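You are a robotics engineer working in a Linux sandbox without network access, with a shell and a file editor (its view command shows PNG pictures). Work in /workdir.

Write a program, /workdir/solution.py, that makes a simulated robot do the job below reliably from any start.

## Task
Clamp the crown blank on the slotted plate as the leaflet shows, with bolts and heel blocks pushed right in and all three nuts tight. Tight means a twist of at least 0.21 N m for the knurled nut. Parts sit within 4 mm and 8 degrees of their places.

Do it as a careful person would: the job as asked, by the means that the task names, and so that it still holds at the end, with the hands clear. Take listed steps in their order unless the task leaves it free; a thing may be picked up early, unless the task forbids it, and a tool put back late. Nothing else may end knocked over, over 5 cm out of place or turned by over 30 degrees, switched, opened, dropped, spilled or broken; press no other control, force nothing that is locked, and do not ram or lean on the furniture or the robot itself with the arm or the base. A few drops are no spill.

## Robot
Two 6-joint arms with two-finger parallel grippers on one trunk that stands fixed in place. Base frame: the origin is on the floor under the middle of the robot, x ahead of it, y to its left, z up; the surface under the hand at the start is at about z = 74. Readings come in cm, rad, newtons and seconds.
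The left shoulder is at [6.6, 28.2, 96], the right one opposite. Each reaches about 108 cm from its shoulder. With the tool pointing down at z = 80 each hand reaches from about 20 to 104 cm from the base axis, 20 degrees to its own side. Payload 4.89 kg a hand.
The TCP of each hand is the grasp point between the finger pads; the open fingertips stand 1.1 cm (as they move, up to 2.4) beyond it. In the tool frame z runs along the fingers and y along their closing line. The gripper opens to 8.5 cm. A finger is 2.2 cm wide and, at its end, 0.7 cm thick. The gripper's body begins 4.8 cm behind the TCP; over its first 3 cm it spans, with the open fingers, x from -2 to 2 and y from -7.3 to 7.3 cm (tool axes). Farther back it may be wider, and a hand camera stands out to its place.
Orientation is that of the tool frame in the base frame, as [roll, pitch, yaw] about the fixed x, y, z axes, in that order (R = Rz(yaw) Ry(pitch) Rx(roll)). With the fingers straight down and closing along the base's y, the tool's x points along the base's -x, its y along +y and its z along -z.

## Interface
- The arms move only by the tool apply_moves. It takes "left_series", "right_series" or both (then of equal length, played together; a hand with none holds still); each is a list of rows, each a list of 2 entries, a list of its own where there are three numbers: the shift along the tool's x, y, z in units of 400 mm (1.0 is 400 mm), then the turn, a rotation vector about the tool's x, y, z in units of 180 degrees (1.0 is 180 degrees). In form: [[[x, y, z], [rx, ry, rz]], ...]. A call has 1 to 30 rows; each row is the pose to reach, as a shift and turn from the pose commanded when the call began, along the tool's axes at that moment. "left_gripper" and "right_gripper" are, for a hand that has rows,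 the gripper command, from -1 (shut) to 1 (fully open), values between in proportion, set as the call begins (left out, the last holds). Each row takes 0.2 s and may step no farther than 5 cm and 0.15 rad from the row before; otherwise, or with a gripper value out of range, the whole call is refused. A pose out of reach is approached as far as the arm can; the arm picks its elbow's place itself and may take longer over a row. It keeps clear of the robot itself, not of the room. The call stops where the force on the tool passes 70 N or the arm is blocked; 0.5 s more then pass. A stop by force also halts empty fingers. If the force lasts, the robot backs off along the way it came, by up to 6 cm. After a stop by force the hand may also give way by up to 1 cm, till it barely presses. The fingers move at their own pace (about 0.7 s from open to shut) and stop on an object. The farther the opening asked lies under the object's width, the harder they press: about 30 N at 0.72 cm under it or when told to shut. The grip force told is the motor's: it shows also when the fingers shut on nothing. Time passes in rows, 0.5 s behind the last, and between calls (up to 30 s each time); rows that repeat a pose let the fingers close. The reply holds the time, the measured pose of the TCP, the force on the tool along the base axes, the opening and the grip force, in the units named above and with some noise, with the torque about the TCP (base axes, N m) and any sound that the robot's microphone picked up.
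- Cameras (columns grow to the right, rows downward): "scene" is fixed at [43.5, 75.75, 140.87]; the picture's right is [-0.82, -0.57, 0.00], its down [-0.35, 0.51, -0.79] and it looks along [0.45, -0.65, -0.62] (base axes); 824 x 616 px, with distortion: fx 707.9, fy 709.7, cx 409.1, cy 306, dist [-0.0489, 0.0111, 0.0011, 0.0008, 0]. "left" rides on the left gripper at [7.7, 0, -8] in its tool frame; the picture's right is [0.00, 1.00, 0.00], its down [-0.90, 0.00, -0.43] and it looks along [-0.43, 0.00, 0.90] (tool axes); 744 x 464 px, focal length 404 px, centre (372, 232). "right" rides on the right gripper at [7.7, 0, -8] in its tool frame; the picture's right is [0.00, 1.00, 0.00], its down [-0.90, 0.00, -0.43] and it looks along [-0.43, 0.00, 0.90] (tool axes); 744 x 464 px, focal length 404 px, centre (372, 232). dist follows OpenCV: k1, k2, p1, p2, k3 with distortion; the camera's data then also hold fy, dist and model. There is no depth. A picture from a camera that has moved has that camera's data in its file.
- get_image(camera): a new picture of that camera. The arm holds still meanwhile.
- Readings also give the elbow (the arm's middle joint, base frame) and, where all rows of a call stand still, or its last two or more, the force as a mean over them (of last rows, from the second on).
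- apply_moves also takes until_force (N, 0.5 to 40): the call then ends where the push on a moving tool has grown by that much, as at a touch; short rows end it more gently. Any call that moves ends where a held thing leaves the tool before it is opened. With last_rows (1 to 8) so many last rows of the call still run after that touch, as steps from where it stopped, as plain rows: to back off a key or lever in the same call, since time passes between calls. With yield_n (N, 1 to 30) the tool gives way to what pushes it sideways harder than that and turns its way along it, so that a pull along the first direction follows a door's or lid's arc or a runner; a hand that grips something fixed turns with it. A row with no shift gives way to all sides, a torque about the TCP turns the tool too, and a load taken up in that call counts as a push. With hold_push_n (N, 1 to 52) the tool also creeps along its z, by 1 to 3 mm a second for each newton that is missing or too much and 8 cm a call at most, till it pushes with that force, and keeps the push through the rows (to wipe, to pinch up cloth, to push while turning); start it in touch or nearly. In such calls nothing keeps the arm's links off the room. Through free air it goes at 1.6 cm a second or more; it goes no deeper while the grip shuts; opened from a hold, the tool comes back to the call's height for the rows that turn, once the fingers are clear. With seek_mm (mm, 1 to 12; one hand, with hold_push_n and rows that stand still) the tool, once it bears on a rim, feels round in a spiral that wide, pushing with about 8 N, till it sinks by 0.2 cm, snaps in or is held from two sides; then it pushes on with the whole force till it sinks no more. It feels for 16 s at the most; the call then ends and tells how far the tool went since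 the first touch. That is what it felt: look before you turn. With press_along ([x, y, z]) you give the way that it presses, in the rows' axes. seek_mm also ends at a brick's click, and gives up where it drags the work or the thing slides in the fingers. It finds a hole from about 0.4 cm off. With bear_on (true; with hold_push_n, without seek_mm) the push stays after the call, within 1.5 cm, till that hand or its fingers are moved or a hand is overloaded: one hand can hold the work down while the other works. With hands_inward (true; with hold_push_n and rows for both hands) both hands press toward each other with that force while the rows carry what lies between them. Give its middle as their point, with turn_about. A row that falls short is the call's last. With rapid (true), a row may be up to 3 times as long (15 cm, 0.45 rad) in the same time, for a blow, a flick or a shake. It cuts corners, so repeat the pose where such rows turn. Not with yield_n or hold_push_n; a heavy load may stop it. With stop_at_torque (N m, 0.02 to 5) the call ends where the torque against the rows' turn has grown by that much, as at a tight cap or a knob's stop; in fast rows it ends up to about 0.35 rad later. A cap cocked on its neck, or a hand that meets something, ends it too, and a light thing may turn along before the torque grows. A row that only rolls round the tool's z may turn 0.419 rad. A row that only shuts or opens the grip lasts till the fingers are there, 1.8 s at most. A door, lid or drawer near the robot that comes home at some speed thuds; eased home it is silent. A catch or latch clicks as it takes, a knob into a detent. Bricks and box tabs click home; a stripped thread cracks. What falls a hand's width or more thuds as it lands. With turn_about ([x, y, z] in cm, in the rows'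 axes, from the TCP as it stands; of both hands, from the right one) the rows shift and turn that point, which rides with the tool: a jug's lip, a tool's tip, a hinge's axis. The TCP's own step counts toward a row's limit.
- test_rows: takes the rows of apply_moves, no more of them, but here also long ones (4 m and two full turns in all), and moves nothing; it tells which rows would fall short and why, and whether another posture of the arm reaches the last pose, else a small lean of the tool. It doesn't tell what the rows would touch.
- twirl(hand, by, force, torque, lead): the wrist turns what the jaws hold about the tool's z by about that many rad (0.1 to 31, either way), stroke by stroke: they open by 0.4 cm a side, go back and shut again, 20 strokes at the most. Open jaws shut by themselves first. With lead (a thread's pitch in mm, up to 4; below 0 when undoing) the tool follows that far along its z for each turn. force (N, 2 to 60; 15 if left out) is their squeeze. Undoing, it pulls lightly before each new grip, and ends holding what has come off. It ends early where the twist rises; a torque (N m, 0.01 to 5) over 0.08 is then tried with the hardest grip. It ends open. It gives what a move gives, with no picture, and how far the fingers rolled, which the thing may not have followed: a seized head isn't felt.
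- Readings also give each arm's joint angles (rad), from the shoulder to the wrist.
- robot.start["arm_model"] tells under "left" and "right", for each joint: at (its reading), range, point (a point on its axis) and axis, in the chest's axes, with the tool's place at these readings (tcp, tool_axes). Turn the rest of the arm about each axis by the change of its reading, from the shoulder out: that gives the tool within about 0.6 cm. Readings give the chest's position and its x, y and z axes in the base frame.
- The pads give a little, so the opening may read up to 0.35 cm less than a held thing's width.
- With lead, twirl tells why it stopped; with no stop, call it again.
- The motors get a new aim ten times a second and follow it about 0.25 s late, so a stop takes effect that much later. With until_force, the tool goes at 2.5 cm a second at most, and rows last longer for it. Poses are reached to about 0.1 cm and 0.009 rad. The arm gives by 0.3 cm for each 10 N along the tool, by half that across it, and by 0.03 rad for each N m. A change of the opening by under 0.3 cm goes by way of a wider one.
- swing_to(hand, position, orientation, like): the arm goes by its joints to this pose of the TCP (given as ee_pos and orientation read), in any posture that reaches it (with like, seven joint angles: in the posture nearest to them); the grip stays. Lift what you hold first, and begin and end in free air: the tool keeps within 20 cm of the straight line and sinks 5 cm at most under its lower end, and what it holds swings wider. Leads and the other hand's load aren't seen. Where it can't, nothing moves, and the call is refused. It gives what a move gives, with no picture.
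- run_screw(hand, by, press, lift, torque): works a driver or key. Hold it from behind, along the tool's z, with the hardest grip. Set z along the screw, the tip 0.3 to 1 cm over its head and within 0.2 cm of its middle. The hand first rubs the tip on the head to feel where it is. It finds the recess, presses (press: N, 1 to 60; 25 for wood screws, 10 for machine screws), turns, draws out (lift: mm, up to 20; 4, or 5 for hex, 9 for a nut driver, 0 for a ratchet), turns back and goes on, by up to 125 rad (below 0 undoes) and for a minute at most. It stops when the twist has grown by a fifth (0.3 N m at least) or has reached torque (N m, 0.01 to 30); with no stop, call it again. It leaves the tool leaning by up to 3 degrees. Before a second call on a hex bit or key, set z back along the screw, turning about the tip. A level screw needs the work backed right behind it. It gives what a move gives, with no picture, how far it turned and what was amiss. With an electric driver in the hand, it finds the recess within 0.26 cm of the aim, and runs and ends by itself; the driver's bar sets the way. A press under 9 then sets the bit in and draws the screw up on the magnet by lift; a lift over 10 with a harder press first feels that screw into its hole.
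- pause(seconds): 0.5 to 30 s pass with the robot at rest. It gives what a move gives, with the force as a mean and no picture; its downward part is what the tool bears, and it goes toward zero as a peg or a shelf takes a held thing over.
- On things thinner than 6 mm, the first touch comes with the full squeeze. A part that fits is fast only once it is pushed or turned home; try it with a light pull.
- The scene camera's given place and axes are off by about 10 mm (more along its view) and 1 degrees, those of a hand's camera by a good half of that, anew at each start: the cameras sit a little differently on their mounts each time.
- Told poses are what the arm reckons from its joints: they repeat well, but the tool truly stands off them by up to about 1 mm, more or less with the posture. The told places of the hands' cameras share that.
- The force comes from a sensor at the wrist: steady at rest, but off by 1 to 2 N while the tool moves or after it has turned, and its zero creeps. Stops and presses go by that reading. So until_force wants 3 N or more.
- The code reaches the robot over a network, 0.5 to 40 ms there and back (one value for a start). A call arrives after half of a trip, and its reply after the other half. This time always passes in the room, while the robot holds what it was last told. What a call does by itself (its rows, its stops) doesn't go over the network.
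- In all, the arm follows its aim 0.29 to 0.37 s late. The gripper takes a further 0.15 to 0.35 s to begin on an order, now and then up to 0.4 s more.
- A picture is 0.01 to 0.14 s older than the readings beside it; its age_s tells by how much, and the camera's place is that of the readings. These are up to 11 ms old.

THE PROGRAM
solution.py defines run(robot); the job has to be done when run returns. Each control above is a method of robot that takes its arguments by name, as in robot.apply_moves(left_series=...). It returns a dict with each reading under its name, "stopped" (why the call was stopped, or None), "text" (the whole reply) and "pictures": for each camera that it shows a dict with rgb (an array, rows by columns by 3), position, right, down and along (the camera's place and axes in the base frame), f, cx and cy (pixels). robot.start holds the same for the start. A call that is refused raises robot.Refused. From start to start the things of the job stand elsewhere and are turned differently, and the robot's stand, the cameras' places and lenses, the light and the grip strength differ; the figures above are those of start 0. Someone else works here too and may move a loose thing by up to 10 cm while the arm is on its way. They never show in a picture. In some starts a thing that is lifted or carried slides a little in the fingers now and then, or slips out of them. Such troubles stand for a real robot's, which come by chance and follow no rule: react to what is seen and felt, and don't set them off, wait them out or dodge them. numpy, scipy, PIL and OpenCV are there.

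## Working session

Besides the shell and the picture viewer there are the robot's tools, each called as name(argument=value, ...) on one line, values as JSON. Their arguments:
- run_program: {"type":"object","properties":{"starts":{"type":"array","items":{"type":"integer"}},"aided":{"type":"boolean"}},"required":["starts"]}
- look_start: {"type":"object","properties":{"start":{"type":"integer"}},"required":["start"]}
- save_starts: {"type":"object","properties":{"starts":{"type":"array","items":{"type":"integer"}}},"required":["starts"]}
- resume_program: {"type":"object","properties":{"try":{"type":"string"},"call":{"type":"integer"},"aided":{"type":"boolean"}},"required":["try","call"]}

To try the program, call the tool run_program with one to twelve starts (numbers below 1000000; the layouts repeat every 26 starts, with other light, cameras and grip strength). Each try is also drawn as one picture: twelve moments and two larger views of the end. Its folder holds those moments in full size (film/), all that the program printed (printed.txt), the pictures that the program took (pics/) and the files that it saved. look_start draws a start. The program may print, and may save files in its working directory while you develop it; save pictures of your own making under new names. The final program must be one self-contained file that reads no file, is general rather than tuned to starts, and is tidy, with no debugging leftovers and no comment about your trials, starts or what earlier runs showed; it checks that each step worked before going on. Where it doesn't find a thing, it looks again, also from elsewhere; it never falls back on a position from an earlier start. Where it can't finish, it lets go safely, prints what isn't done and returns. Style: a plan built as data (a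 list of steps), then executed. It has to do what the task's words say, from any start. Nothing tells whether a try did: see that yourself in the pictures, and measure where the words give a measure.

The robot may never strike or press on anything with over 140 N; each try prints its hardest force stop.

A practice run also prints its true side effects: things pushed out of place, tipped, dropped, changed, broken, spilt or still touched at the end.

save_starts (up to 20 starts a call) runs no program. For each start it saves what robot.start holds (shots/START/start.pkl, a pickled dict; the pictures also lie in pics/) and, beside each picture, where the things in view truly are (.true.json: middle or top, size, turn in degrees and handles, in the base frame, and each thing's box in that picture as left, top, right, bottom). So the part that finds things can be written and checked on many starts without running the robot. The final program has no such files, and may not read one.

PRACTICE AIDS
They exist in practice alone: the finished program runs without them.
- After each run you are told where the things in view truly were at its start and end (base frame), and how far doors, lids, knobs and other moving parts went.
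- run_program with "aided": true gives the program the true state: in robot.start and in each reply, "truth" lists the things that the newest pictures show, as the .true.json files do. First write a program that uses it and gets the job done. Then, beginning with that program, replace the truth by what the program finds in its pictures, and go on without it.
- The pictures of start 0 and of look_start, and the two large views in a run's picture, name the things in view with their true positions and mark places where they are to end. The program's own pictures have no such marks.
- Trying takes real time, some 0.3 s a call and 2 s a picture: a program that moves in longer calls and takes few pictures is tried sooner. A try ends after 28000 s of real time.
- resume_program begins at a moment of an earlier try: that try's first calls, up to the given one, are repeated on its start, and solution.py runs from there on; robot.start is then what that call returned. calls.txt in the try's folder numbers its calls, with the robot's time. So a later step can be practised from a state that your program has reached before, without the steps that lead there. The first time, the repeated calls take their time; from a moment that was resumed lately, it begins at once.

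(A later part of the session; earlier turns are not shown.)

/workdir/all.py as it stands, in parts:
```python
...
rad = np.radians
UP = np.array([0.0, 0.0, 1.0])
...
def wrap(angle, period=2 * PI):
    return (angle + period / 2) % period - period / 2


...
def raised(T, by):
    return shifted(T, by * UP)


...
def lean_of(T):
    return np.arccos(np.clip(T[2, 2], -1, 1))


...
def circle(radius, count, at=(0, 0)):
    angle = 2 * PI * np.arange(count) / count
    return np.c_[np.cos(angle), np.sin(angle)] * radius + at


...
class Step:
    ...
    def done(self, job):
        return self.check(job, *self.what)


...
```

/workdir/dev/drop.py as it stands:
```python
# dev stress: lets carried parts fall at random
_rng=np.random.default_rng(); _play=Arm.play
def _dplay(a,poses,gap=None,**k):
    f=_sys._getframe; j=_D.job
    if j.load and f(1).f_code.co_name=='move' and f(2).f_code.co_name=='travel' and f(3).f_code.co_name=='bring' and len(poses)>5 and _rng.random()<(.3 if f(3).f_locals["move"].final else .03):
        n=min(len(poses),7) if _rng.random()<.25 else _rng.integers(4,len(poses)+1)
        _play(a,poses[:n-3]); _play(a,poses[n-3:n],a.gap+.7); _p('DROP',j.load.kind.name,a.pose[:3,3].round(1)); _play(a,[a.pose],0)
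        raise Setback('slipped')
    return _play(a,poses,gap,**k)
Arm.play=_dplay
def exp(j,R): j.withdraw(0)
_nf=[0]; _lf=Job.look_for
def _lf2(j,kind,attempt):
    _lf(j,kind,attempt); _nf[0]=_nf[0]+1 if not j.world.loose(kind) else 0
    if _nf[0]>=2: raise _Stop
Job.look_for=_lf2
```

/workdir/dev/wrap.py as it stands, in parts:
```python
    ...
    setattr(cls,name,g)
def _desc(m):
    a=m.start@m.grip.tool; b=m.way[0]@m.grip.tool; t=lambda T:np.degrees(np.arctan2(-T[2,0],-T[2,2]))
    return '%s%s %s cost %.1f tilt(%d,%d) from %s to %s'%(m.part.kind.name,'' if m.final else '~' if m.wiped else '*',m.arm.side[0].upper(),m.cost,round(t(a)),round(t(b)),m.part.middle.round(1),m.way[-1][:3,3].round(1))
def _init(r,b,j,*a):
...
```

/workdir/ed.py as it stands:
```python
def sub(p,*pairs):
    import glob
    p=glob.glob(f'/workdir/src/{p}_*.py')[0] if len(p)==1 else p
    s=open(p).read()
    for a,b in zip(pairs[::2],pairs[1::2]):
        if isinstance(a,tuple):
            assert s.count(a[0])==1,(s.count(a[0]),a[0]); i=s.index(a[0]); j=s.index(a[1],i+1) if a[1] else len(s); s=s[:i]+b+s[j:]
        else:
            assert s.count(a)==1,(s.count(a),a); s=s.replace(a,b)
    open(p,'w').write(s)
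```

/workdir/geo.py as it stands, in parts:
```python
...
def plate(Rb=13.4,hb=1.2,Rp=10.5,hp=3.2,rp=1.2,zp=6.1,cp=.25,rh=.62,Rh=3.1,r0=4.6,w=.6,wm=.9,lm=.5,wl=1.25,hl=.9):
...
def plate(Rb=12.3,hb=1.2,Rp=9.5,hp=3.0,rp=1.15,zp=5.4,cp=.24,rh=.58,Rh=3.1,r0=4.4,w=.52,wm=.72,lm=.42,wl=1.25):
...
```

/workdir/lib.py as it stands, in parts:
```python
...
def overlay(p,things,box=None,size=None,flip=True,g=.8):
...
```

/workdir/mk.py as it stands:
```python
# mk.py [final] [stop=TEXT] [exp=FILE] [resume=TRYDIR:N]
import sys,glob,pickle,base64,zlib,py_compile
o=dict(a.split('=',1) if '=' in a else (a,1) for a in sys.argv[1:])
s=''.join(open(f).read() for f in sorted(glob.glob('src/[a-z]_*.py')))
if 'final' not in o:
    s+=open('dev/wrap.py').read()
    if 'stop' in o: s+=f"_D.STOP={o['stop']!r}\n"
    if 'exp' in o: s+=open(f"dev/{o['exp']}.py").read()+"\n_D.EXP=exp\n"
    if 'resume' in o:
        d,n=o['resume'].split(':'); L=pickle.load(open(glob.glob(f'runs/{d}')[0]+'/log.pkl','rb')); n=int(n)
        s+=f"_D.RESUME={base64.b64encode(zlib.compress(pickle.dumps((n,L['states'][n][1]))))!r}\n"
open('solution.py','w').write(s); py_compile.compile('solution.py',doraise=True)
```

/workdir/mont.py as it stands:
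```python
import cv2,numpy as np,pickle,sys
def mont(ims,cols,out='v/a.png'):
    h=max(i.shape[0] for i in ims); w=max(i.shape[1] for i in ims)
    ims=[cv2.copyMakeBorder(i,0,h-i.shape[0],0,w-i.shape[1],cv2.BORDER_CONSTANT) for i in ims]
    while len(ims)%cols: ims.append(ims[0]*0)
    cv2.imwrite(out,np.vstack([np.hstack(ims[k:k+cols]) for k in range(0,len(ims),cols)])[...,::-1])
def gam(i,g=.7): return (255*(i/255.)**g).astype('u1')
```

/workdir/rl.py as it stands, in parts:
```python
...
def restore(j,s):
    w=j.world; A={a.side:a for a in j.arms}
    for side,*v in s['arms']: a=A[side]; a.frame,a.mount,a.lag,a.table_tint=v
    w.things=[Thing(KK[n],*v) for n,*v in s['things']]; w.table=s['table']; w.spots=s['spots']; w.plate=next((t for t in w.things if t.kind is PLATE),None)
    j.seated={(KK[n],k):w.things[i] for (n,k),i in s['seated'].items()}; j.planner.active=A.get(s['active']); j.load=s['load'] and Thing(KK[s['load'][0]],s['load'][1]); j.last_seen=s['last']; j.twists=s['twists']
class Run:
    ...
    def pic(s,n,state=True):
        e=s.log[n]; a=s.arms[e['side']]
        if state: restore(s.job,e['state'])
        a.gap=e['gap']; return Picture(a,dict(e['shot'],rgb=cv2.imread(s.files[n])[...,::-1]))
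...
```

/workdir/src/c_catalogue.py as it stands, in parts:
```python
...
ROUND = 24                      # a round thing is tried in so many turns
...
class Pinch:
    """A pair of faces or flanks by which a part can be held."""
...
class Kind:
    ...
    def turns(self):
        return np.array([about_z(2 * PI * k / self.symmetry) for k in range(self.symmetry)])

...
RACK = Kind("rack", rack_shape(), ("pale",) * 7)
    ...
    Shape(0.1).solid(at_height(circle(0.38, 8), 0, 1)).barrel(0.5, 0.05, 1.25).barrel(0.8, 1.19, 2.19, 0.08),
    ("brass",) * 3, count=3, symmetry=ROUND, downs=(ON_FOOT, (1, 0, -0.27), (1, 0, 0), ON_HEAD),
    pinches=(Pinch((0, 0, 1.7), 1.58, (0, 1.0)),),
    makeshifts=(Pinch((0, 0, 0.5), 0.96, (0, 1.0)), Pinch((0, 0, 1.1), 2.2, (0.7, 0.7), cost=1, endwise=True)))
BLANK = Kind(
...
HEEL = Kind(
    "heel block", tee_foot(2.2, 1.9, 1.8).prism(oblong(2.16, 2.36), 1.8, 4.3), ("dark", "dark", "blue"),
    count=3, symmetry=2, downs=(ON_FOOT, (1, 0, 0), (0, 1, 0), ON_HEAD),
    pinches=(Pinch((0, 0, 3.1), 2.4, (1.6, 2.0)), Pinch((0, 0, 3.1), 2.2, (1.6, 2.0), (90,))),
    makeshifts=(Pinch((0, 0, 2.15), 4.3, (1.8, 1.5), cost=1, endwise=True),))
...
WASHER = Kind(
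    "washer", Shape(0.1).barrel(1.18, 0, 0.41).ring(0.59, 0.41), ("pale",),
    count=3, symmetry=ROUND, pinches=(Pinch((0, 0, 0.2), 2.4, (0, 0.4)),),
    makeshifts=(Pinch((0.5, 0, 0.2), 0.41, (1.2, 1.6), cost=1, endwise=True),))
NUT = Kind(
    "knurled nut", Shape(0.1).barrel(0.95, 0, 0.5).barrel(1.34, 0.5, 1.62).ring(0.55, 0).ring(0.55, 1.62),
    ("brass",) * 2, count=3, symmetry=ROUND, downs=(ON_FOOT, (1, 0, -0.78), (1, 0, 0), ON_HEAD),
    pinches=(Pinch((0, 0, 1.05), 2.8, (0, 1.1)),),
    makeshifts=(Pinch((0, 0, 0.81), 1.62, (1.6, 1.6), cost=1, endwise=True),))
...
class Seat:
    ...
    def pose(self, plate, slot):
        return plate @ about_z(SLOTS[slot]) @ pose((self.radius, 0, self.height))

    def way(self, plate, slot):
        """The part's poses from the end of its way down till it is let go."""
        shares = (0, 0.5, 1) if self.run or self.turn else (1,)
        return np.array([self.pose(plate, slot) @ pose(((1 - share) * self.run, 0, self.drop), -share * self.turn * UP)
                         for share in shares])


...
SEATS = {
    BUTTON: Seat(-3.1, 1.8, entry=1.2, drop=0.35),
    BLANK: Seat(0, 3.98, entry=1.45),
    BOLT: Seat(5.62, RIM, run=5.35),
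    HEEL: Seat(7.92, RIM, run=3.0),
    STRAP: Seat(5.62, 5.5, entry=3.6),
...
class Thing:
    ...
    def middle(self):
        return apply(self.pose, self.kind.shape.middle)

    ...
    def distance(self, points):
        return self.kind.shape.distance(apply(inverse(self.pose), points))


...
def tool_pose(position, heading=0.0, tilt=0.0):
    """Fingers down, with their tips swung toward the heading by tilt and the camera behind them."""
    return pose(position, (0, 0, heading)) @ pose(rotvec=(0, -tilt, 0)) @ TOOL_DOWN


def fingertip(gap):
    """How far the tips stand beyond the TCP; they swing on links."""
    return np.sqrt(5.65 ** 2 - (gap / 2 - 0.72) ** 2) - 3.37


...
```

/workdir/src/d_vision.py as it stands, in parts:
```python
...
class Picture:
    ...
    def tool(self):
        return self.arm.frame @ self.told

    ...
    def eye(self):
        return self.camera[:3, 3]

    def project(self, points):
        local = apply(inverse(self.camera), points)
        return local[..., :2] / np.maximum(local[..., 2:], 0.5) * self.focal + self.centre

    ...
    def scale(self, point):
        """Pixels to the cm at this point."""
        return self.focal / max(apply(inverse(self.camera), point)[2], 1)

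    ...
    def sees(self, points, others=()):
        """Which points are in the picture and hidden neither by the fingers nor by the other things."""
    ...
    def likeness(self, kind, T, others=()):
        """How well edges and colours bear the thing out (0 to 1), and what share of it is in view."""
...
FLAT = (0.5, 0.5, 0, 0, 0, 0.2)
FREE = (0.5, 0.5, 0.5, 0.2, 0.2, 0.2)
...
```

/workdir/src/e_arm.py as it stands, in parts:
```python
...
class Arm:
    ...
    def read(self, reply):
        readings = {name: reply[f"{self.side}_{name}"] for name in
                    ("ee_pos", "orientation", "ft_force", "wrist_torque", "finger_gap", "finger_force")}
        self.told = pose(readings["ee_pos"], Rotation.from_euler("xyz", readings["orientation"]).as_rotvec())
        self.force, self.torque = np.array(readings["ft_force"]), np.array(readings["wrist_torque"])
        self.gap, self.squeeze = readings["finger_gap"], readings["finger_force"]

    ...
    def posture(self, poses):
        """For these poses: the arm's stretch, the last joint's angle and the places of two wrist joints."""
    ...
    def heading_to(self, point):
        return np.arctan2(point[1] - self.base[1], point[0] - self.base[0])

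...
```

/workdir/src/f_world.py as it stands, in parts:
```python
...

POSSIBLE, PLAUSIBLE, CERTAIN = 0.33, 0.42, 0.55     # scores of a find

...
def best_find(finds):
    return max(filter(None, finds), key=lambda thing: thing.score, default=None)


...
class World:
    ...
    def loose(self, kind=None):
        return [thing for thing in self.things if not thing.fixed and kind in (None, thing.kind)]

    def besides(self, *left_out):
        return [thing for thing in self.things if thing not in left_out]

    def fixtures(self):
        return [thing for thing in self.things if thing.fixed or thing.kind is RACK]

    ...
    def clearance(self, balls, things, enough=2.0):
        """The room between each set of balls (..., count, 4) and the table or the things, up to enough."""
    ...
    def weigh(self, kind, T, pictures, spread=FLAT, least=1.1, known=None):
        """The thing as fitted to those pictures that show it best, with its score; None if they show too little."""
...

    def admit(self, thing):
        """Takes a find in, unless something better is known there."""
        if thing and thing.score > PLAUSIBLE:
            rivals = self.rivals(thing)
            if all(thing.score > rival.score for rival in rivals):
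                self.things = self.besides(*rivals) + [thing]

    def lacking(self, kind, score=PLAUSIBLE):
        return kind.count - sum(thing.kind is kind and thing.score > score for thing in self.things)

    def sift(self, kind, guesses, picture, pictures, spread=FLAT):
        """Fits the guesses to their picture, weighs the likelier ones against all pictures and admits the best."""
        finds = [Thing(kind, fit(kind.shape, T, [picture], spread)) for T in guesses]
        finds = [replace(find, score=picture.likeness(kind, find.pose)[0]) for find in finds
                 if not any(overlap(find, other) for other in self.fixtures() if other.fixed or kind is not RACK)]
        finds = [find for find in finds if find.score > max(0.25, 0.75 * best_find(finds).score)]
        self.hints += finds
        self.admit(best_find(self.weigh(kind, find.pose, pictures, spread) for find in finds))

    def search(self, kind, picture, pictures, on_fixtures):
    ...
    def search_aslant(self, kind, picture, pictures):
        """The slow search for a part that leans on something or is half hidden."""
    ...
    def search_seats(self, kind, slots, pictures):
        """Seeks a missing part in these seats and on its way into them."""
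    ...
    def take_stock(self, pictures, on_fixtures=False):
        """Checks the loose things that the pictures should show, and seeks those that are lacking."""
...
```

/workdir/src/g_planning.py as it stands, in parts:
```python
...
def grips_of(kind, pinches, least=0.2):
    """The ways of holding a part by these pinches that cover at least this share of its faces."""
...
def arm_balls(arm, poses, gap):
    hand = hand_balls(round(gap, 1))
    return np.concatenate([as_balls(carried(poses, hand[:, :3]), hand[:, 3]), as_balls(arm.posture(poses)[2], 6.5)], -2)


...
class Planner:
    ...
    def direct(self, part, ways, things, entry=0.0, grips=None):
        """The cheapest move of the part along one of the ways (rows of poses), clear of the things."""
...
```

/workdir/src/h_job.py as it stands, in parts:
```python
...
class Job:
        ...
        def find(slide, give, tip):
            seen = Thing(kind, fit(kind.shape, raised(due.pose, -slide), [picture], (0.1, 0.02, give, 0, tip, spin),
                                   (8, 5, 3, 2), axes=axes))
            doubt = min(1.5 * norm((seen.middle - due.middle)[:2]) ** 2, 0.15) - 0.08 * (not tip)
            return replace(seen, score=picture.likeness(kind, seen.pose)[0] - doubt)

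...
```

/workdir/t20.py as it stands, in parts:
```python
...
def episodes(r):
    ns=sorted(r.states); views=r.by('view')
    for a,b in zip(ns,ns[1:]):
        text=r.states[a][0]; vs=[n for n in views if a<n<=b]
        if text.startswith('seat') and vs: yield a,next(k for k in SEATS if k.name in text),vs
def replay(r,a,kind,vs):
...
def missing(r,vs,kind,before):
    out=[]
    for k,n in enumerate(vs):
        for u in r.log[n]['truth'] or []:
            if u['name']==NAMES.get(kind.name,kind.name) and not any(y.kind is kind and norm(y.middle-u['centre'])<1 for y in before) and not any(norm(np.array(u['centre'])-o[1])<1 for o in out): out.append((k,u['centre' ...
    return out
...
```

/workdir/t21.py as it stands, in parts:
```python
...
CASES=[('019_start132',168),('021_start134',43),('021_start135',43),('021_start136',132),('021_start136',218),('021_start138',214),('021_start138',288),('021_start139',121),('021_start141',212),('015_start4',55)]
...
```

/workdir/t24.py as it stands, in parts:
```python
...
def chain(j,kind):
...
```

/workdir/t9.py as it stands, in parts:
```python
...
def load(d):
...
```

```bash
cd /workdir && cat lib.py | head -20; cat t21.py | head -40; cat > t26.py <<'EOF'
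from t24 import *
r=Run('025_start231'); j=r.job; restore(j,r.states[475][1]); w=j.world; P=j.planner
for t in w.things: print(t.kind.name,t.middle.round(1),round(np.degrees(lean_of(t.pose))),round(t.score,2),t.fixed)
seat=SEATS[WASHER]
p=[t for t in w.loose(WASHER) if t.middle[0]<75][0]
for slot in range(3):
    ways=seat.way(w.plate.pose,slot)@WASHER.turns[:,None]
    print(slot,P.direct(p,ways,w.besides(p),seat.entry).cost,P.direct(p,ways,[w.plate],seat.entry).cost)
G=grips_of(WASHER,WASHER.pinches)
for g in G:
    if abs(g.tool[0,3])<3:
        T=p.pose@g.tool
        room=w.clearance(arm_balls(j.arms[1],T[None],g.width).reshape(1,-1,4),[],0.7)
        if room>-.05: print(round(np.degrees(np.arctan2(-T[2,0],-T[2,2]))),round(g.cost,2),room)
EOF
python3 t26.py
```

```text
import glob,pickle,time,sys
exec(compile(''.join(open(f).read() for f in sorted(glob.glob('src/[a-z]_*.py'))),'all.py','exec'))
open('all.py','w').write(''.join(open(f).read() for f in sorted(glob.glob('src/[a-z]_*.py'))))
from mont import mont,gam
np.set_printoptions(suppress=True,precision=2,linewidth=170)
def overlay(p,things,box=None,size=None,flip=True,g=.8):
    if box is None: box=(0,0,744,464)
    elif isinstance(box,Thing):
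        uv=p.project(box.hull); c=(uv.min(0)+uv.max(0))/2; h=np.ptp(uv,axis=0).max()/2+12; box=(*(c-h),*(c+h))
    sc=(size or 744)/(box[2]-box[0])
    M=np.array([[-sc,0,sc*box[2]],[0,-sc,sc*box[3]]]); im=cv2.warpAffine(gam(p.image,g),M,(int(round((box[2]-box[0])*sc)),int(round((box[3]-box[1])*sc))),flags=cv2.INTER_CUBIC)
    for t in things:
        P,uv,_=p.outline(t.kind.shape,t.pose)
        for q in uv[p.sees(P)]@M[:,:2].T+M[:,2]: cv2.circle(im,(int(q[0]*8),int(q[1]*8)),4,(255,0,0),-1,cv2.LINE_AA,3)
    return im
NAMES={'washer':'clamp washer'}
def versus(t,truth):
    c=[u for u in truth if u['name']==NAMES.get(t.kind.name,t.kind.name)]
    if not c: return ''
    u=min(c,key=lambda u:norm(u['centre']-t.middle)); s='%.2f'%norm(u['centre']-t.middle)
from t20 import *
CASES=[('019_start132',168),('021_start134',43),('021_start135',43),('021_start136',132),('021_start136',218),('021_start138',214),('021_start138',288),('021_start139',121),('021_start141',212),('015_start4',55)]
if __name__=='__main__':
  ims=[]
  for d,a in CASES:
    r=Run(d); _,kind,vs=next(e for e in episodes(r) if e[0]==a); restore(r.job,r.states[a][1]); m=missing(r,vs,kind,r.job.world.things)
    for n in vs[:3]:
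        p=r.pic(n); c=p.project(np.array(m[0][1])); h=p.scale(np.array(m[0][1]))*(kind.shape.radius+1.5)
        ims.append(overlay(p,[],(*(c-h),*(c+h)),200))
  rows=[np.hstack(ims[i:i+6]) for i in range(0,len(ims),6)]
  cv2.imwrite('v/a.png',np.vstack(rows)[...,::-1])
slotted plate [87.9 -6.1 76.6] 0 1.0 True
leaflet [116.7 -13.4  87.3] 0 1.0 True
rack [ 94.4 -28.9  75.1] 0 0.7 False
knurled nut [ 68.1 -23.2  74.7] 0 0.8 False
knurled nut [ 77.3 -36.4  74.7] 0 0.79 False
knurled nut [ 70.6 -37.6  74.7] 0 0.85 False
rest button [86.4 -3.4 76.8] 0 1.0 True
rest button [86.3 -8.7 76.8] 0 1.0 True
rest button [91.  -6.1 76.8] 0 1.0 True
crown blank [87.9 -6.  79.8] 0 1.0 True
tee bolt [ 90.7 -10.9  79.1] 0 1.0 True
tee bolt [90.7 -1.2 79.1] 0 1.0 True
tee bolt [82.4 -6.  79.1] 0 1.0 True
heel block [ 91.8 -13.   77.3] 0 1.0 True
heel block [91.8  0.8 77.3] 0 1.0 True
heel block [80.  -6.1 77.3] 0 1.0 True
strap clamp [ 90.9 -11.2  80.1] 0 1.0 True
strap clamp [90.9 -0.8 80.1] 0 1.0 True
strap clamp [81.9 -6.1 80.1] 0 1.0 True
washer [ 94.6 -21.9  75.1] 0 0.52 False
washer [ 91.7 -33.8  74.9] 101 0.57 False
washer [ 90.7 -10.9  81. ] 0 1.0 True
washer [ 69.5 -15.   74.1] 0 1.0 False
0 2.2357062524966715 2.2357062524966715
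1 2.8213479166277886 2.8008043594832372
2 inf inf
7 1.79 [-0.03]
7 1.88 [0.01]
7 1.97 [0.04]
14 1.98 [-0.01]
0 1.79 [0.1]
0 1.88 [0.1]
0 1.88 [0.1]
0 1.97 [0.1]
0 1.97 [0.1]
-7 1.79 [-0.03]
-7 1.88 [0.01]
-7 1.97 [0.04]
-14 1.98 [-0.01]
```

```bash
cd /workdir && cat > /tmp/e.py <<'EOF'
from ed import sub
sub('c','''    count=3, symmetry=ROUND, pinches=(Pinch((0, 0, 0.2), 2.4, (0, 0.4)),),
''','''    count=3, symmetry=ROUND,
    pinches=(Pinch((0, 0, 0.2), 2.4, (0, 0.4)), Pinch((0, 0, 0.25), 2.4, (0, 0.4), cost=1)),
''')
sub('dev/wrap.py','''def _desc(m):
''','''def _desc(m):
    if m is None: return 'none'
''')
EOF
PYTHONPATH=. python3 /tmp/e.py; python3 t26.py | tail -32 | head -3; cat > t27.py <<'EOF'
from t24 import *
r=Run('025_start226'); j=r.job
ns=[n for n in r.by('view') if 508<n<=532]
ims=[]
for n in ns:
    p=r.pic(n); u=[u for u in r.log[n]['truth'] if u['name']=='heel block' and abs(u['centre'][1]-12.3)<1]
    c=np.array([82.5,12.3,76.1]); print(n,p.eye.round(),u and (u[0]['centre'],u[0]['yaw'],u[0]['tilt']))
    if p.sees(c[None])[0]:
        q=p.project(c); h=p.scale(c)*5
        ims.append(overlay(p,[],(*(q-h),*(q+h)),300))
while len(ims)%4: ims.append(0*ims[0])
cv2.imwrite('v/a.png',np.vstack([np.hstack(ims[i:i+4]) for i in range(0,len(ims),4)])[...,::-1])
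EOF
python3 t27.py
```

```text
7 1.79 [-0.03]
7 1.88 [0.01]
7 1.97 [0.04]
510 [ 80.  10. 103.] ([82.5, 12.3, 76.1], -157.0, 104)
512 [86. 17. 97.] ([82.5, 12.3, 76.1], -157.0, 104)
514 [76.  1. 97.] ([82.5, 12.3, 76.1], -157.0, 104)
516 [ 55.  36. 106.] ([82.5, 12.3, 76.1], -157.0, 104)
518 [ 70.  36. 105.] ([82.5, 12.3, 76.1], -157.0, 104)
520 [ 70.  14. 105.] ([82.5, 12.3, 76.1], -157.0, 104)
522 [ 55.  15. 106.] ([82.5, 12.3, 76.1], -157.0, 104)
524 [ 51.  14. 107.] ([82.5, 12.3, 76.1], -157.0, 104)
526 [ 51.  37. 107.] ([82.5, 12.3, 76.1], -157.0, 104)
528 [ 74.  17. 103.] ([82.5, 12.3, 76.1], -157.0, 104)
530 [81. 24. 97.] ([82.5, 12.3, 76.1], -157.0, 104)
532 [71.  8. 97.] ([82.5, 12.3, 76.1], -157.0, 104)
```

View /workdir/v/a.png

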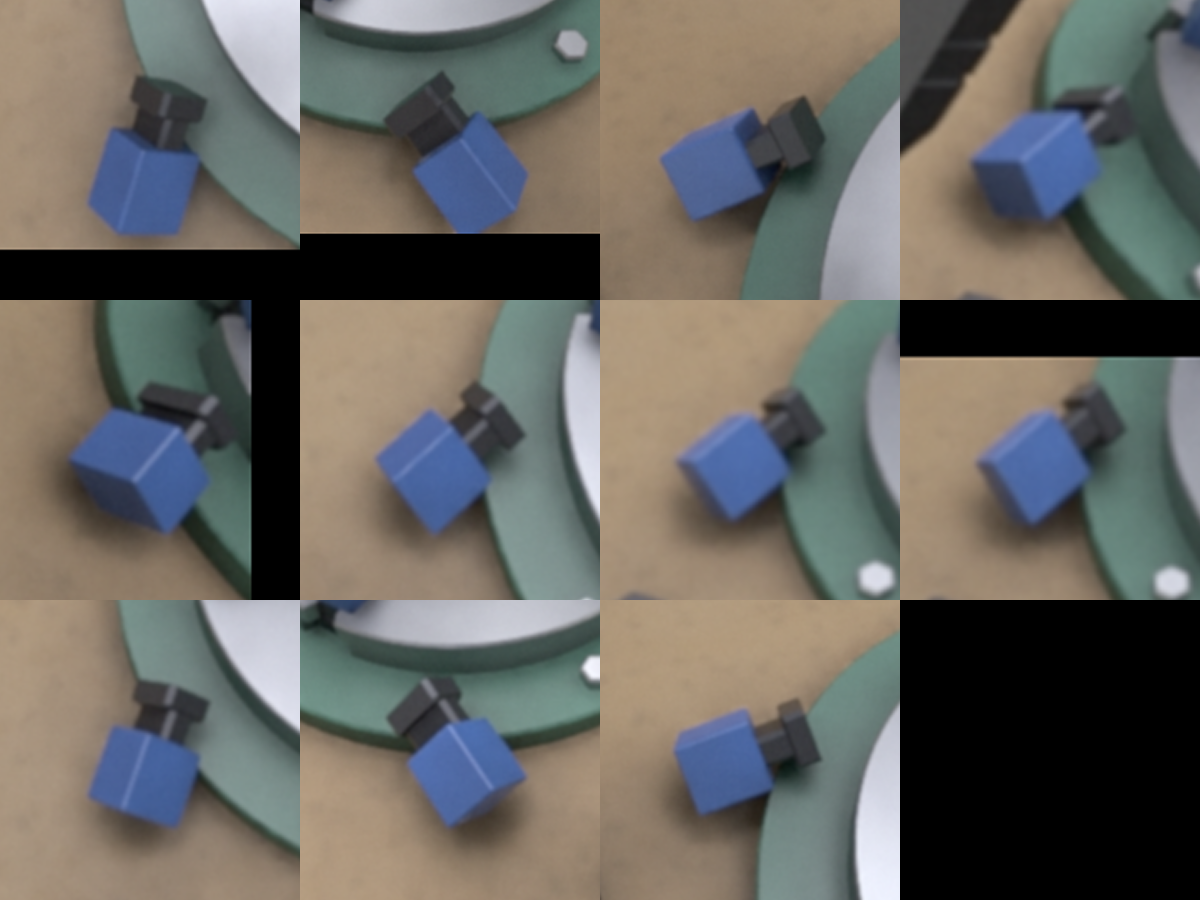

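```bash
cd /workdir && python3 t26.py | sed -n 24,26p; cat > /tmp/e.py <<'EOF'
from ed import sub
sub('c','''        sides = [(1, 0), (0, 1), (-1, 0)][:max(1, 4 - self.symmetry)]
''','''        sides = circle(1, 8)[:max(1, 6 - self.symmetry)]
''')
EOF
PYTHONPATH=. python3 /tmp/e.py; cat > t28.py <<'EOF'
from t24 import *
r=Run('025_start226'); j=r.job
for ns in ((510,512,514),(528,530,532)):
    pics=[r.pic(n) for n in ns]; restore(j,r.states[508][1]); w=j.world
    t=time.time()
    for p in pics: w.search_aslant(HEEL,p,pics)
    print(time.time()-t,[(t.middle,np.degrees(lean_of(t.pose)),t.pose[2,:3],t.score) for t in w.loose(HEEL)])
    if w.loose(HEEL): chain(j,HEEL)
EOF
python3 t28.py; cat t20.py
```

```text
0 2.2357062524966715 2.2357062524966715
1 2.8213479166277886 2.8008043594832372
2 inf inf
5.538503646850586 [(array([82.41, 12.27, 76.2 ]), np.float64(103.51264374249608), array([-0.7 , -0.67, -0.23]), np.float64(0.6254924848075902))]
     heel block* L cost 4.1 tilt(-25,21) w 4.3 from [82.4 12.3 76.2] lean 103 to [65.6 36.9 75.2] lean 90 2s
     heel block* L cost 7.6 tilt(41,-49) w 2.2 from [63.5 37.5 75.2] lean 90 to [63.5  4.5 74. ] lean 0 1s
     heel block L cost 0.3 tilt(0,0) w 2.4 from [63.5  4.5 76.2] lean 0 to [74.9 -1.1 75.2] lean 0 0s
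6.850913047790527 [(array([82.41, 12.27, 76.19]), np.float64(103.36026013998904), array([-0.68, -0.7 , -0.23]), np.float64(0.608908940849948))]
     heel block* L cost 4.0 tilt(-23,21) w 4.3 from [82.4 12.3 76.2] lean 103 to [65.6 36.9 75.2] lean 90 1s
     heel block* L cost 7.6 tilt(41,-49) w 2.2 from [63.5 37.5 75.2] lean 90 to [63.5  4.5 74. ] lean 0 1s
     heel block L cost 0.3 tilt(0,0) w 2.4 from [63.5  4.5 76.2] lean 0 to [74.9 -1.1 75.2] lean 0 0s
# benchmark of all searches: t20.py PATTERN...
from rl import *
import os
def episodes(r):
    ns=sorted(r.states); views=r.by('view')
    for a,b in zip(ns,ns[1:]):
        text=r.states[a][0]; vs=[n for n in views if a<n<=b]
        if text.startswith('seat') and vs: yield a,next(k for k in SEATS if k.name in text),vs
def replay(r,a,kind,vs):
    j=r.job; pics=[r.pic(n) for n in vs]; restore(j,r.states[a][1]); q=list(pics)
    class Out(Exception): pass
    def view(*x,**k):
        if not q: raise Out
        return q.pop(0)
    j.view=view; before=list(j.world.things); t=time.process_time()
    try: j.look_for(kind,0)
    except Out: pass
    return [x for x in j.world.things if not any(y.kind is x.kind and norm(y.middle-x.middle)<1 for y in before)],pics,len(pics)-len(q),time.process_time()-t,before
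def missing(r,vs,kind,before):
    out=[]
    for k,n in enumerate(vs):
        for u in r.log[n]['truth'] or []:
            if u['name']==NAMES.get(kind.name,kind.name) and not any(y.kind is kind and norm(y.middle-u['centre'])<1 for y in before) and not any(norm(np.array(u['centre'])-o[1])<1 for o in out): out.append((k,u['centre'],u['tilt']))
    return out
if __name__=='__main__':
  for pat in sys.argv[1:]:
    for d in sorted(glob.glob('runs/'+pat)):
        if not os.path.exists(d+'/log.pkl'): continue
        r=Run(d[5:]); last=None; rep=0; good=0
        for a,kind,vs in episodes(r):
            restore(r.job,r.states[a][1]); m=missing(r,vs,kind,r.job.world.things); key=(kind,str([x[1] for x in m]))
            rep=rep+1 if key==last else 0; last=key
            if rep>1: continue
            new,pics,used,t,before=replay(r,a,kind,vs)
            ok=r.job.world.lacking(kind)<=0; err=[min([norm(x.middle-u[1]) for u in m],default=-1) for x in new if x.kind is kind]
            if ok and used==3 and all(e<.45 for e in err) and all(x.score>.55 for x in new): good+=1; continue
            print(d[5:],a,kind.name,'OK' if ok else 'FAIL',f'{used}/{len(vs)} {t:.0f}s',[(str(x.middle.round(1)),round(np.degrees(lean_of(x.pose))),float(x.score.round(2))) for x in new],m,flush=True)
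        print(d[5:],'good',good,flush=True)
```

```bash
cd /workdir && cat >> t26.py <<'EOF'
print('---')
for arm in j.arms:
  for tilt in (0,4,7,10,14,21):
    c=seat.way(w.plate.pose,2)[0][:3,3]
    T=tool_pose(c,arm.heading_to(c),rad(tilt))@pose(-fingertip(2.4)*UP)
    print(arm.side,tilt,arm.posture(T)[0],arm.posture(raised(T,seat.entry+WASHER.sag+1))[0])
import json
S=set()
for f in glob.glob('runs/0*/log.pkl'):
    try:
        s=list(pickle.load(open(f,'rb'))['states'].values())[-1][1]
        S.add(tuple(s['things'][0][1][:2,3].round().tolist()))
    except Exception as e: pass
print(sorted(S))
EOF
python3 t26.py | sed -n '27,200p'
```

```text
7 1.79 [-0.03]
7 1.88 [0.01]
7 1.97 [0.04]
14 1.98 [-0.01]
0 1.79 [0.1]
0 1.88 [0.1]
0 1.88 [0.1]
0 1.97 [0.1]
0 1.97 [0.1]
-7 1.79 [-0.03]
-7 1.88 [0.01]
-7 1.97 [0.04]
-14 1.98 [-0.01]
7 2.79 [0.02]
7 2.88 [-0.02]
7 2.88 [0.06]
7 2.97 [0.09]
14 2.89 [-0.04]
14 2.98 [0.04]
21 2.99 [-0.02]
0 2.79 [0.15]
0 2.88 [0.15]
0 2.88 [0.15]
0 2.97 [0.15]
0 2.97 [0.15]
-7 2.79 [0.02]
-7 2.88 [0.06]
-7 2.88 [-0.02]
-7 2.97 [0.09]
-14 2.89 [-0.04]
-14 2.98 [0.04]
-21 2.99 [-0.02]
---
left 0 85.00816588713161 85.72177028686984
left 4 83.08076409137246 83.77195523069066
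left 7 81.66236041284655 82.33152610168877
left 10 80.27299660375716 80.91547515263599
left 14 78.47506789348338 79.07443816343714
left 21 75.51655397982223 76.01891660939927
right 0 83.94096087588785 84.66356091252086
right 4 82.0122486143213 82.7123781402243
right 7 80.59267632291134 81.27066623569165
right 10 79.20199809380672 79.85311830652454
right 14 77.40212256856897 78.00977267342066
right 21 74.43985460688755 74.94949120851305
[(83.0, -11.0), (83.0, -6.0), (83.0, -1.0), (83.0, 4.0), (83.0, 9.0), (88.0, -6.0), (88.0, 9.0)]
```

```bash
cd /workdir && cat > /tmp/e.py <<'EOF'
from ed import sub
sub('c','Pinch((0, 0, 0.25), 2.4, (0, 0.4), cost=1)','Pinch((0, 0, 0.26), 2.4, (0, 0.4), cost=1)')
sub('g','(*range(0, 50, 7), *range(56, 180, 11))','(0, 8, *range(14, 50, 7), *range(56, 180, 11))')
EOF
PYTHONPATH=. python3 /tmp/e.py; python3 t26.py | sed -n 24,26p; cat > t29.py <<'EOF'
from t24 import *
rows=[]
for d,ns,st in (('025_start231',(429,431,433),447),('025_start228',(415,417,419),421)):
    r=Run(d); j=r.job
    pics=[r.pic(n) for n in ns]; restore(j,r.states[st][1]); w=j.world
    for t in w.loose(WASHER):
        if lean_of(t.pose)>.3 or t.score<.55:
            print(t.middle,t.score,[p.likeness(WASHER,t.pose,w.besides(t)) for p in pics],w.loose(RACK)[0].distance(t.hull).min())
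            rows.append(np.hstack([overlay(p,[t],t,280) for p in pics]))
cv2.imwrite('v/a.png',np.vstack(rows)[...,::-1])
EOF
python3 t29.py
```

```text
0 2.2357062524966715 2.2357062524966715
1 2.8213479166277886 2.8008043594832372
2 inf inf
[ 94.59 -21.94  75.08] 0.5233902718257578 [(np.float64(0.6773667473696665), np.float64(0.94)), (np.float64(0.41657532689106025), np.float64(0.9668874172185431)), (np.float64(0.39636963114419255), np.float64(0.74))] -0.34805018909715457
[ 91.69 -33.78  74.86] 0.5690193338145213 [(np.float64(0.6484108101500213), np.float64(0.6956521739130435)), (np.float64(0.6362235425283579), np.float64(0.6644736842105263)), (0.0, 0.0)] -0.3441611941978777
[ 91.06 -21.55  74.76] 0.49169794220051527 [(np.float64(0.7235813723900568), np.float64(0.6329113924050633)), (np.float64(0.35286969635742443), np.float64(0.5789473684210527)), (0.0, 0.0)] -0.4588939148010496
[ 90.98 -19.83  74.74] 0.6271204833137003 [(np.float64(0.6092034242929331), np.float64(0.6490066225165563)), (np.float64(0.6951183810773016), np.float64(0.6267605633802817)), (0.0, 0.0)] -0.4583761323946334
```

View /workdir/v/a.png

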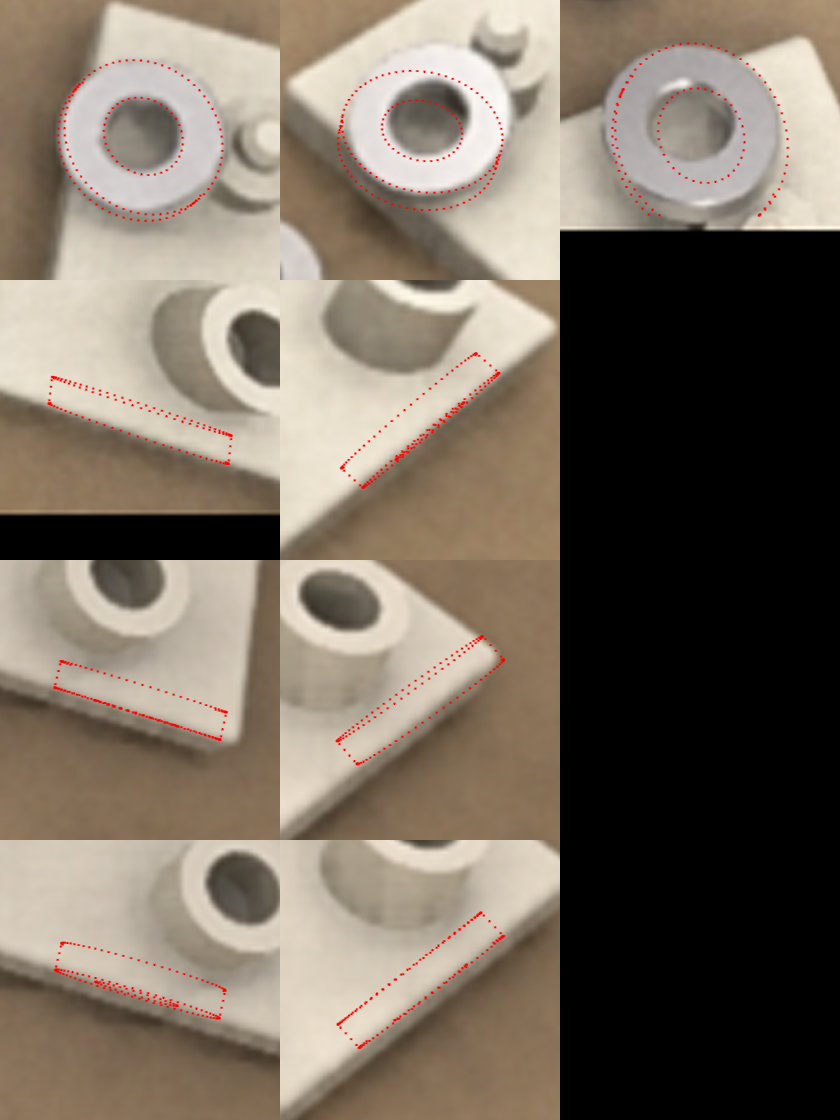

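```bash
cd /workdir && cat > /tmp/e.py <<'EOF'
from ed import sub
sub('c','Pinch((0, 0, 0.26), 2.4, (0, 0.4), cost=1)','Pinch((0, 0, 0.3), 2.4, (0, 0.4), cost=1)')
sub('g','(0, 8, *range(14, 50, 7), *range(56, 180, 11))','(*range(0, 50, 7), *range(56, 180, 11))')
sub('f','''        self.admit(best_find(self.weigh(kind, find.pose, pictures, spread) for find in finds))
''','''        finds = filter(None, (self.weigh(kind, find.pose, pictures, spread) for find in finds))
        self.admit(best_find(find for find in finds if spread is FLAT or not self.sunk(find)))
''','''    def clearance(self''','''    def sunk(self, thing):
        return any(fixture.distance(thing.hull).min() < -0.3 for fixture in self.fixtures())

    def clearance(self''')
EOF
PYTHONPATH=. python3 /tmp/e.py; python3 t26.py | sed -n 24,26p
(OMP_NUM_THREADS=1 OPENBLAS_NUM_THREADS=1 python3 t20.py '025_*' '019_*' > /tmp/b1.txt 2>&1 &) ; OMP_NUM_THREADS=1 OPENBLAS_NUM_THREADS=1 timeout 560 python3 t20.py '021_*' '015_*' > /tmp/b2.txt 2>&1; cat /tmp/b1.txt /tmp/b2.txt | cut -c1-260
```

```text
0 2.2357062524966715 2.2357062524966715
1 2.8213479166277886 2.8008043594832372
2 4.057364800185309 4.057364800185309
025_start225 71 rest button OK 3/3 5s [('[ 95.3 -23.9  74.9]', 91, 0.53)] [(0, [95.3, -24.1, 74.8], 90)]
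025_start225 good 8
025_start226 276 heel block OK 9/9 10s [('[61.8  1.4 75.2]', 90, 0.63)] [(0, [61.9, 1.5, 75.2], 90)]
025_start226 391 heel block OK 12/21 19s [('[82.4 12.2 76.2]', 104, 0.58)] [(0, [82.5, 12.3, 76.1], 104)]
025_start226 good 6
025_start227 good 3
025_start228 323 washer OK 3/3 160s [('[ 94.6 -22.5  75.1]', 57, 0.46), ('[ 90.  -16.8  76.2]', 125, 0.47), ('[ 89.8 -10.9  76. ]', 125, 0.46), ('[88.6  1.8 77.8]', 83, 0.44), ('[87.2 11.1 78.2]', 61, 0.52), ('[84.   2.5 78. ]', 112, 0.5), ('[ 97.  -11.3  76. 
021_start133 good 14
021_start134 43 rest button FAIL 7/7 3s [] [(0, [67.1, -20.3, 74.8], 90)]
021_start134 162 crown blank FAIL 7/7 235s [] [(0, [78.4, -32.2, 75.9], 0)]
021_start134 589 strap clamp OK 3/3 13s [('[74.7  0.4 74.6]', 0, 0.45), ('[74.5  0.2 75.4]', 164, 0.72)] [(0, [74.4, 0.0, 75.5], 164)]
021_start134 good 13
021_start135 43 rest button FAIL 11/11 8s [] [(0, [76.3, -1.2, 77.7], 131)]
021_start135 81 rest button FAIL 11/11 8s [] [(0, [76.3, -1.2, 77.7], 131)]
021_start135 118 rest button FAIL 11/11 7s [('[89.9 -5.  78.2]', 0, 0.76)] [(0, [76.3, -1.2, 77.7], 131), (0, [89.8, -5.0, 78.0], 0)]
021_start135 156 rest button FAIL 11/11 9s [] [(0, [76.3, -1.2, 77.7], 131)]
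021_start135 181 rest button FAIL 11/11 10s [] [(0, [76.3, -1.2, 77.7], 131)]
021_start135 good 0
021_start136 132 rest button FAIL 11/11 4s [] [(0, [61.7, -6.6, 75.1], 180)]
021_start136 good 3
021_start137 269 rest button OK 3/3 6s [('[ 75.1 -14.9  74.8]', 90, 0.54)] [(0, [75.2, -14.8, 74.8], 90)]
021_start137 good 7
021_start138 214 rest button FAIL 7/7 1s [] [(0, [68.1, 12.2, 75.1], 180)]
021_start138 288 rest button OK 3/11 6s [('[62.1 14.9 74.8]', 90, 0.43)] [(0, [62.1, 14.9, 74.8], 90)]
021_start138 good 5
021_start139 59 rest button OK 3/3 7s [('[95.  -4.5 74.9]', 73, 0.51)] [(0, [94.9, -4.6, 74.7], 75)]
021_start139 good 2
```

```bash
cd /workdir && pkill -f t20.py; mkdir -p /tmp/old && cd /tmp/old && cp /workdir/{lib,rl,mont,t20,t21,t24}.py . && rm -rf src runs && cp -r /workdir/keep/src_024 src && ln -s /workdir/runs runs && cat > /workdir/t30.py <<'EOF'
from t21 import *
for d,a in CASES+[('025_start231',427)]:
    r=Run(d); _,kind,vs=next(e for e in episodes(r) if e[0]==a); restore(r.job,r.states[a][1]); m=missing(r,vs,kind,r.job.world.things)
    new,pics,used,t,before=replay(r,a,kind,vs[:3])
    print(d,a,kind.name,'%.0fs'%t,[(str(x.middle.round(1)),round(np.degrees(lean_of(x.pose))),float(x.score.round(2))) for x in new],m,flush=True)
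EOF
cp /workdir/t30.py . ; export OMP_NUM_THREADS=1 OPENBLAS_NUM_THREADS=1; (python3 t30.py > /tmp/b1.txt 2>&1 &); cd /workdir; python3 t30.py > /tmp/b2.txt 2>&1; sleep 5; cat /tmp/b1.txt; echo; cat /tmp/b2.txt
```

```text
019_start132 168 tee bolt 17s [('[81.8 11.9 75.6]', 81, 0.57)] [(0, [81.8, 11.9, 75.5], 80)]
021_start134 43 rest button 3s [] [(0, [67.1, -20.3, 74.8], 90)]
021_start135 43 rest button 3s [('[76.5 -1.3 77.9]', 133, 0.69)] [(0, [76.3, -1.2, 77.7], 131)]
021_start136 132 rest button 2s [] [(0, [61.7, -6.6, 75.1], 180)]
021_start136 218 crown blank 42s [('[78.7 -2.9 80.1]', 18, 0.73)] [(0, [78.6, -3.0, 80.0], 19)]
021_start138 214 rest button 2s [] [(0, [68.1, 12.2, 75.1], 180)]
021_start138 288 rest button 6s [('[62.1 14.9 74.8]', 90, 0.43)] [(0, [62.1, 14.9, 74.8], 90)]
021_start139 121 crown blank 66s [('[79.2 -3.6 77.5]', 23, 0.75)] [(0, [79.1, -3.7, 77.4], 23)]
021_start141 212 crown blank 212s [('[ 80.9 -28.9  77.2]', 126, 0.46)] [(0, [80.9, -28.9, 77.1], 126)]
015_start4 55 rest button 1s [] [(0, [59.0, -26.1, 74.8], 90)]
025_start231 427 washer 7s [('[ 94.6 -21.9  75.1]', 0, 0.52), ('[ 91.7 -33.8  74.9]', 101, 0.57)] [(0, [94.6, -21.9, 75.6], 153)]

019_start132 168 tee bolt 28s [('[81.8 11.9 75.6]', 81, 0.57)] [(0, [81.8, 11.9, 75.5], 80)]
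021_start134 43 rest button 3s [] [(0, [67.1, -20.3, 74.8], 90)]
021_start135 43 rest button 7s [] [(0, [76.3, -1.2, 77.7], 131)]
021_start136 132 rest button 2s [] [(0, [61.7, -6.6, 75.1], 180)]
021_start136 218 crown blank 45s [('[78.7 -2.9 80.1]', 18, 0.73)] [(0, [78.6, -3.0, 80.0], 19)]
021_start138 214 rest button 2s [] [(0, [68.1, 12.2, 75.1], 180)]
021_start138 288 rest button 6s [('[62.1 14.9 74.8]', 90, 0.43)] [(0, [62.1, 14.9, 74.8], 90)]
021_start139 121 crown blank 64s [('[79.2 -3.6 77.5]', 23, 0.75)] [(0, [79.1, -3.7, 77.4], 23)]
021_start141 212 crown blank 207s [('[ 80.9 -28.9  77.2]', 126, 0.46)] [(0, [80.9, -28.9, 77.1], 126)]
015_start4 55 rest button 1s [] [(0, [59.0, -26.1, 74.8], 90)]
025_start231 427 washer 22s [('[ 94.6 -21.9  75.1]', 0, 0.52), ('[ 91.5 -33.7  76.1]', 99, 0.5), ('[ 94.4 -21.9  75.6]', 25, 0.75)] [(0, [94.6, -21.9, 75.6], 153)]
```

```bash
cd /workdir && cat > /tmp/e.py <<'EOF'
from ed import sub
sub('f','''        finds = filter(None, (self.weigh(kind, find.pose, pictures, spread) for find in finds))
        self.admit(best_find(find for find in finds if spread is FLAT or not self.sunk(find)))
''','''        self.admit(best_find(self.weigh(kind, find.pose, pictures, spread) for find in finds))
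''',('''    def sunk(self, thing):''','''    def clearance(self'''),'')
EOF
PYTHONPATH=. python3 /tmp/e.py; cat > t31.py <<'EOF'
# phantoms of the slow search when nothing is missing
from t21 import *
import collections
want=[k for k in SEATS if any(w in k.name for w in sys.argv[1].split(','))]; done=collections.Counter(); N=int(sys.argv[2])
for d in sorted(glob.glob('runs/025_*')+glob.glob('runs/023_*'))[::-1]:
    r=Run(d[5:]); got=set()
    for a,kind,vs in episodes(r):
        if kind not in want or done[kind]>=N or kind in got: continue
        new,pics,used,t,before=replay(r,a,kind,vs[:3]) if len(vs)==3 and '228' not in d else [None]*5
        w=r.job.world
        if new is None or w.lacking(kind,CERTAIN)!=0: continue
        got.add(kind); done[kind]+=1; kind.count+=1; b=list(w.things); t=time.process_time()
        w.take_stock(pics,True); w.search_seats(kind,[s for s in range(kind.count-1) if (kind,s) not in r.job.seated],pics); q=[x for x in w.things if x not in b]
        for p in pics: w.search_aslant(kind,p,pics)
        kind.count-=1
        print(d[5:],a,kind.name,'%.0fs'%(time.process_time()-t),[('Q'*(x in q)+str(x.middle.round(1)),round(np.degrees(lean_of(x.pose))),float(x.score.round(2))) for x in w.things if x not in b],flush=True)
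EOF
export OMP_NUM_THREADS=1 OPENBLAS_NUM_THREADS=1; (timeout 1500 python3 t31.py washer 6 > /tmp/b1.txt 2>&1 &); timeout 570 python3 t31.py strap,bolt,nut,button,heel 5 > /tmp/b2.txt 2>&1; cat /tmp/b1.txt /tmp/b2.txt | cut -c1-420
```

```text
025_start232 502 washer 161s [('Q[ 85.9 -25.2  74.3]', 0, 0.82), ('[74.4 -5.3 78.2]', 96, 0.48), ('[92.6  0.7 76.1]', 55, 0.55), ('[ 86.8 -28.4  76.2]', 122, 0.42)]
025_start231 408 washer 41s [('Q[ 94.  -18.6  74.1]', 0, 0.86), ('[97.5 -5.9 76.1]', 67, 0.46), ('[ 80.2 -11.3  78.1]', 91, 0.47), ('[96.5 -1.3 76.1]', 55, 0.6)]
025_start225 428 washer 9s [('Q[ 91.8 -37.4  76.1]', 0, 0.8), ('Q[ 92.  -32.2  76.1]', 0, 0.82), ('[ 86.  -42.8  75.2]', 99, 0.59)]
023_start217 440 washer 15s [('[ 88.2 -23.6  74.8]', 102, 0.6)]
023_start213 554 washer 64s [('Q[ 91.9 -24.5  75.9]', 0, 0.81), ('Q[ 93.1 -20.6  74.1]', 0, 0.83), ('[92.1  1.4 76.1]', 61, 0.42), ('[ 87.1 -36.   75.1]', 103, 0.47), ('[ 87.  -34.5  75. ]', 104, 0.56)]
025_start232 57 rest button 1s [('Q[ 93.1 -28.4  76.1]', 0, 0.82), ('Q[ 93.6 -23.2  76.1]', 0, 0.77)]
025_start232 163 tee bolt 144s []
025_start232 244 heel block 1s []
025_start232 308 strap clamp 82s []
025_start231 43 rest button 1s []
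025_start231 200 tee bolt 209s []
025_start230 71 rest button 4s []
```

```bash
cd /workdir && pkill -f t31.py; cat > /tmp/e.py <<'EOF'
from ed import sub
sub('f','''POSSIBLE, PLAUSIBLE, CERTAIN = 0.33, 0.42, 0.55     # scores of a find''','''POSSIBLE, PLAUSIBLE, CERTAIN, STRIKING = 0.33, 0.42, 0.55, 0.67     # scores of a find''',
'''    def admit(self, thing):''','''    def admit(self, thing, least=PLAUSIBLE):''',
'''        if thing and thing.score > PLAUSIBLE:''','''        if thing and thing.score > least:''',
'''        self.hints += finds
        self.admit(best_find(self.weigh(kind, find.pose, pictures, spread) for find in finds))
''','''        best = best_find(self.weigh(kind, find.pose, pictures, spread) for find in finds)
        if kind is WASHER and spread is FREE:       # seen edge-on, a washer looks like any pale edge
            self.admit(best, STRIKING)
        else:
            self.admit(best)
            self.hints += finds
''')
s=open('dev/drop.py').read()
s=s.replace('(.3 if f(3).f_locals["move"].final else .03)','(.5 if f(3).f_locals["move"].final and j.load.kind in (WASHER,NUT) else 0)')
open('dev/dropw.py','w').write(s)
EOF
PYTHONPATH=. python3 /tmp/e.py; python3 mk.py stop="run the" exp=dropw; python3 -c "
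print([(n,n%26) for n in range(233,262)])"; for f in runs/022_*/; do :; done; python3 - <<'EOF'
import glob,pickle
S={}
for f in glob.glob('/workdir/runs/0*/log.pkl'):
    try:
        s=list(pickle.load(open(f,'rb'))['states'].values())[-1][1]
        S.setdefault(tuple(s['things'][0][1][:2,3].round().tolist()),set()).add(int(f.split('start')[1].split('/')[0])%26)
    except Exception as e: pass
print(S)
EOF
```

```text
[(233, 25), (234, 0), (235, 1), (236, 2), (237, 3), (238, 4), (239, 5), (240, 6), (241, 7), (242, 8), (243, 9), (244, 10), (245, 11), (246, 12), (247, 13), (248, 14), (249, 15), (250, 16), (251, 17), (252, 18), (253, 19), (254, 20), (255, 21), (256, 22), (257, 23), (258, 24), (259, 25), (260, 0), (261, 1)]
{(83.0, 4.0): {1, 3, 12, 14, 15}, (83.0, 9.0): {9, 19, 20}, (88.0, -6.0): {23}, (83.0, -1.0): {2, 5, 6, 7, 8, 13, 16, 18, 21, 22, 24, 25}, (83.0, -6.0): {10, 11}, (83.0, -11.0): {17, 4}, (88.0, 9.0): {0}}
```

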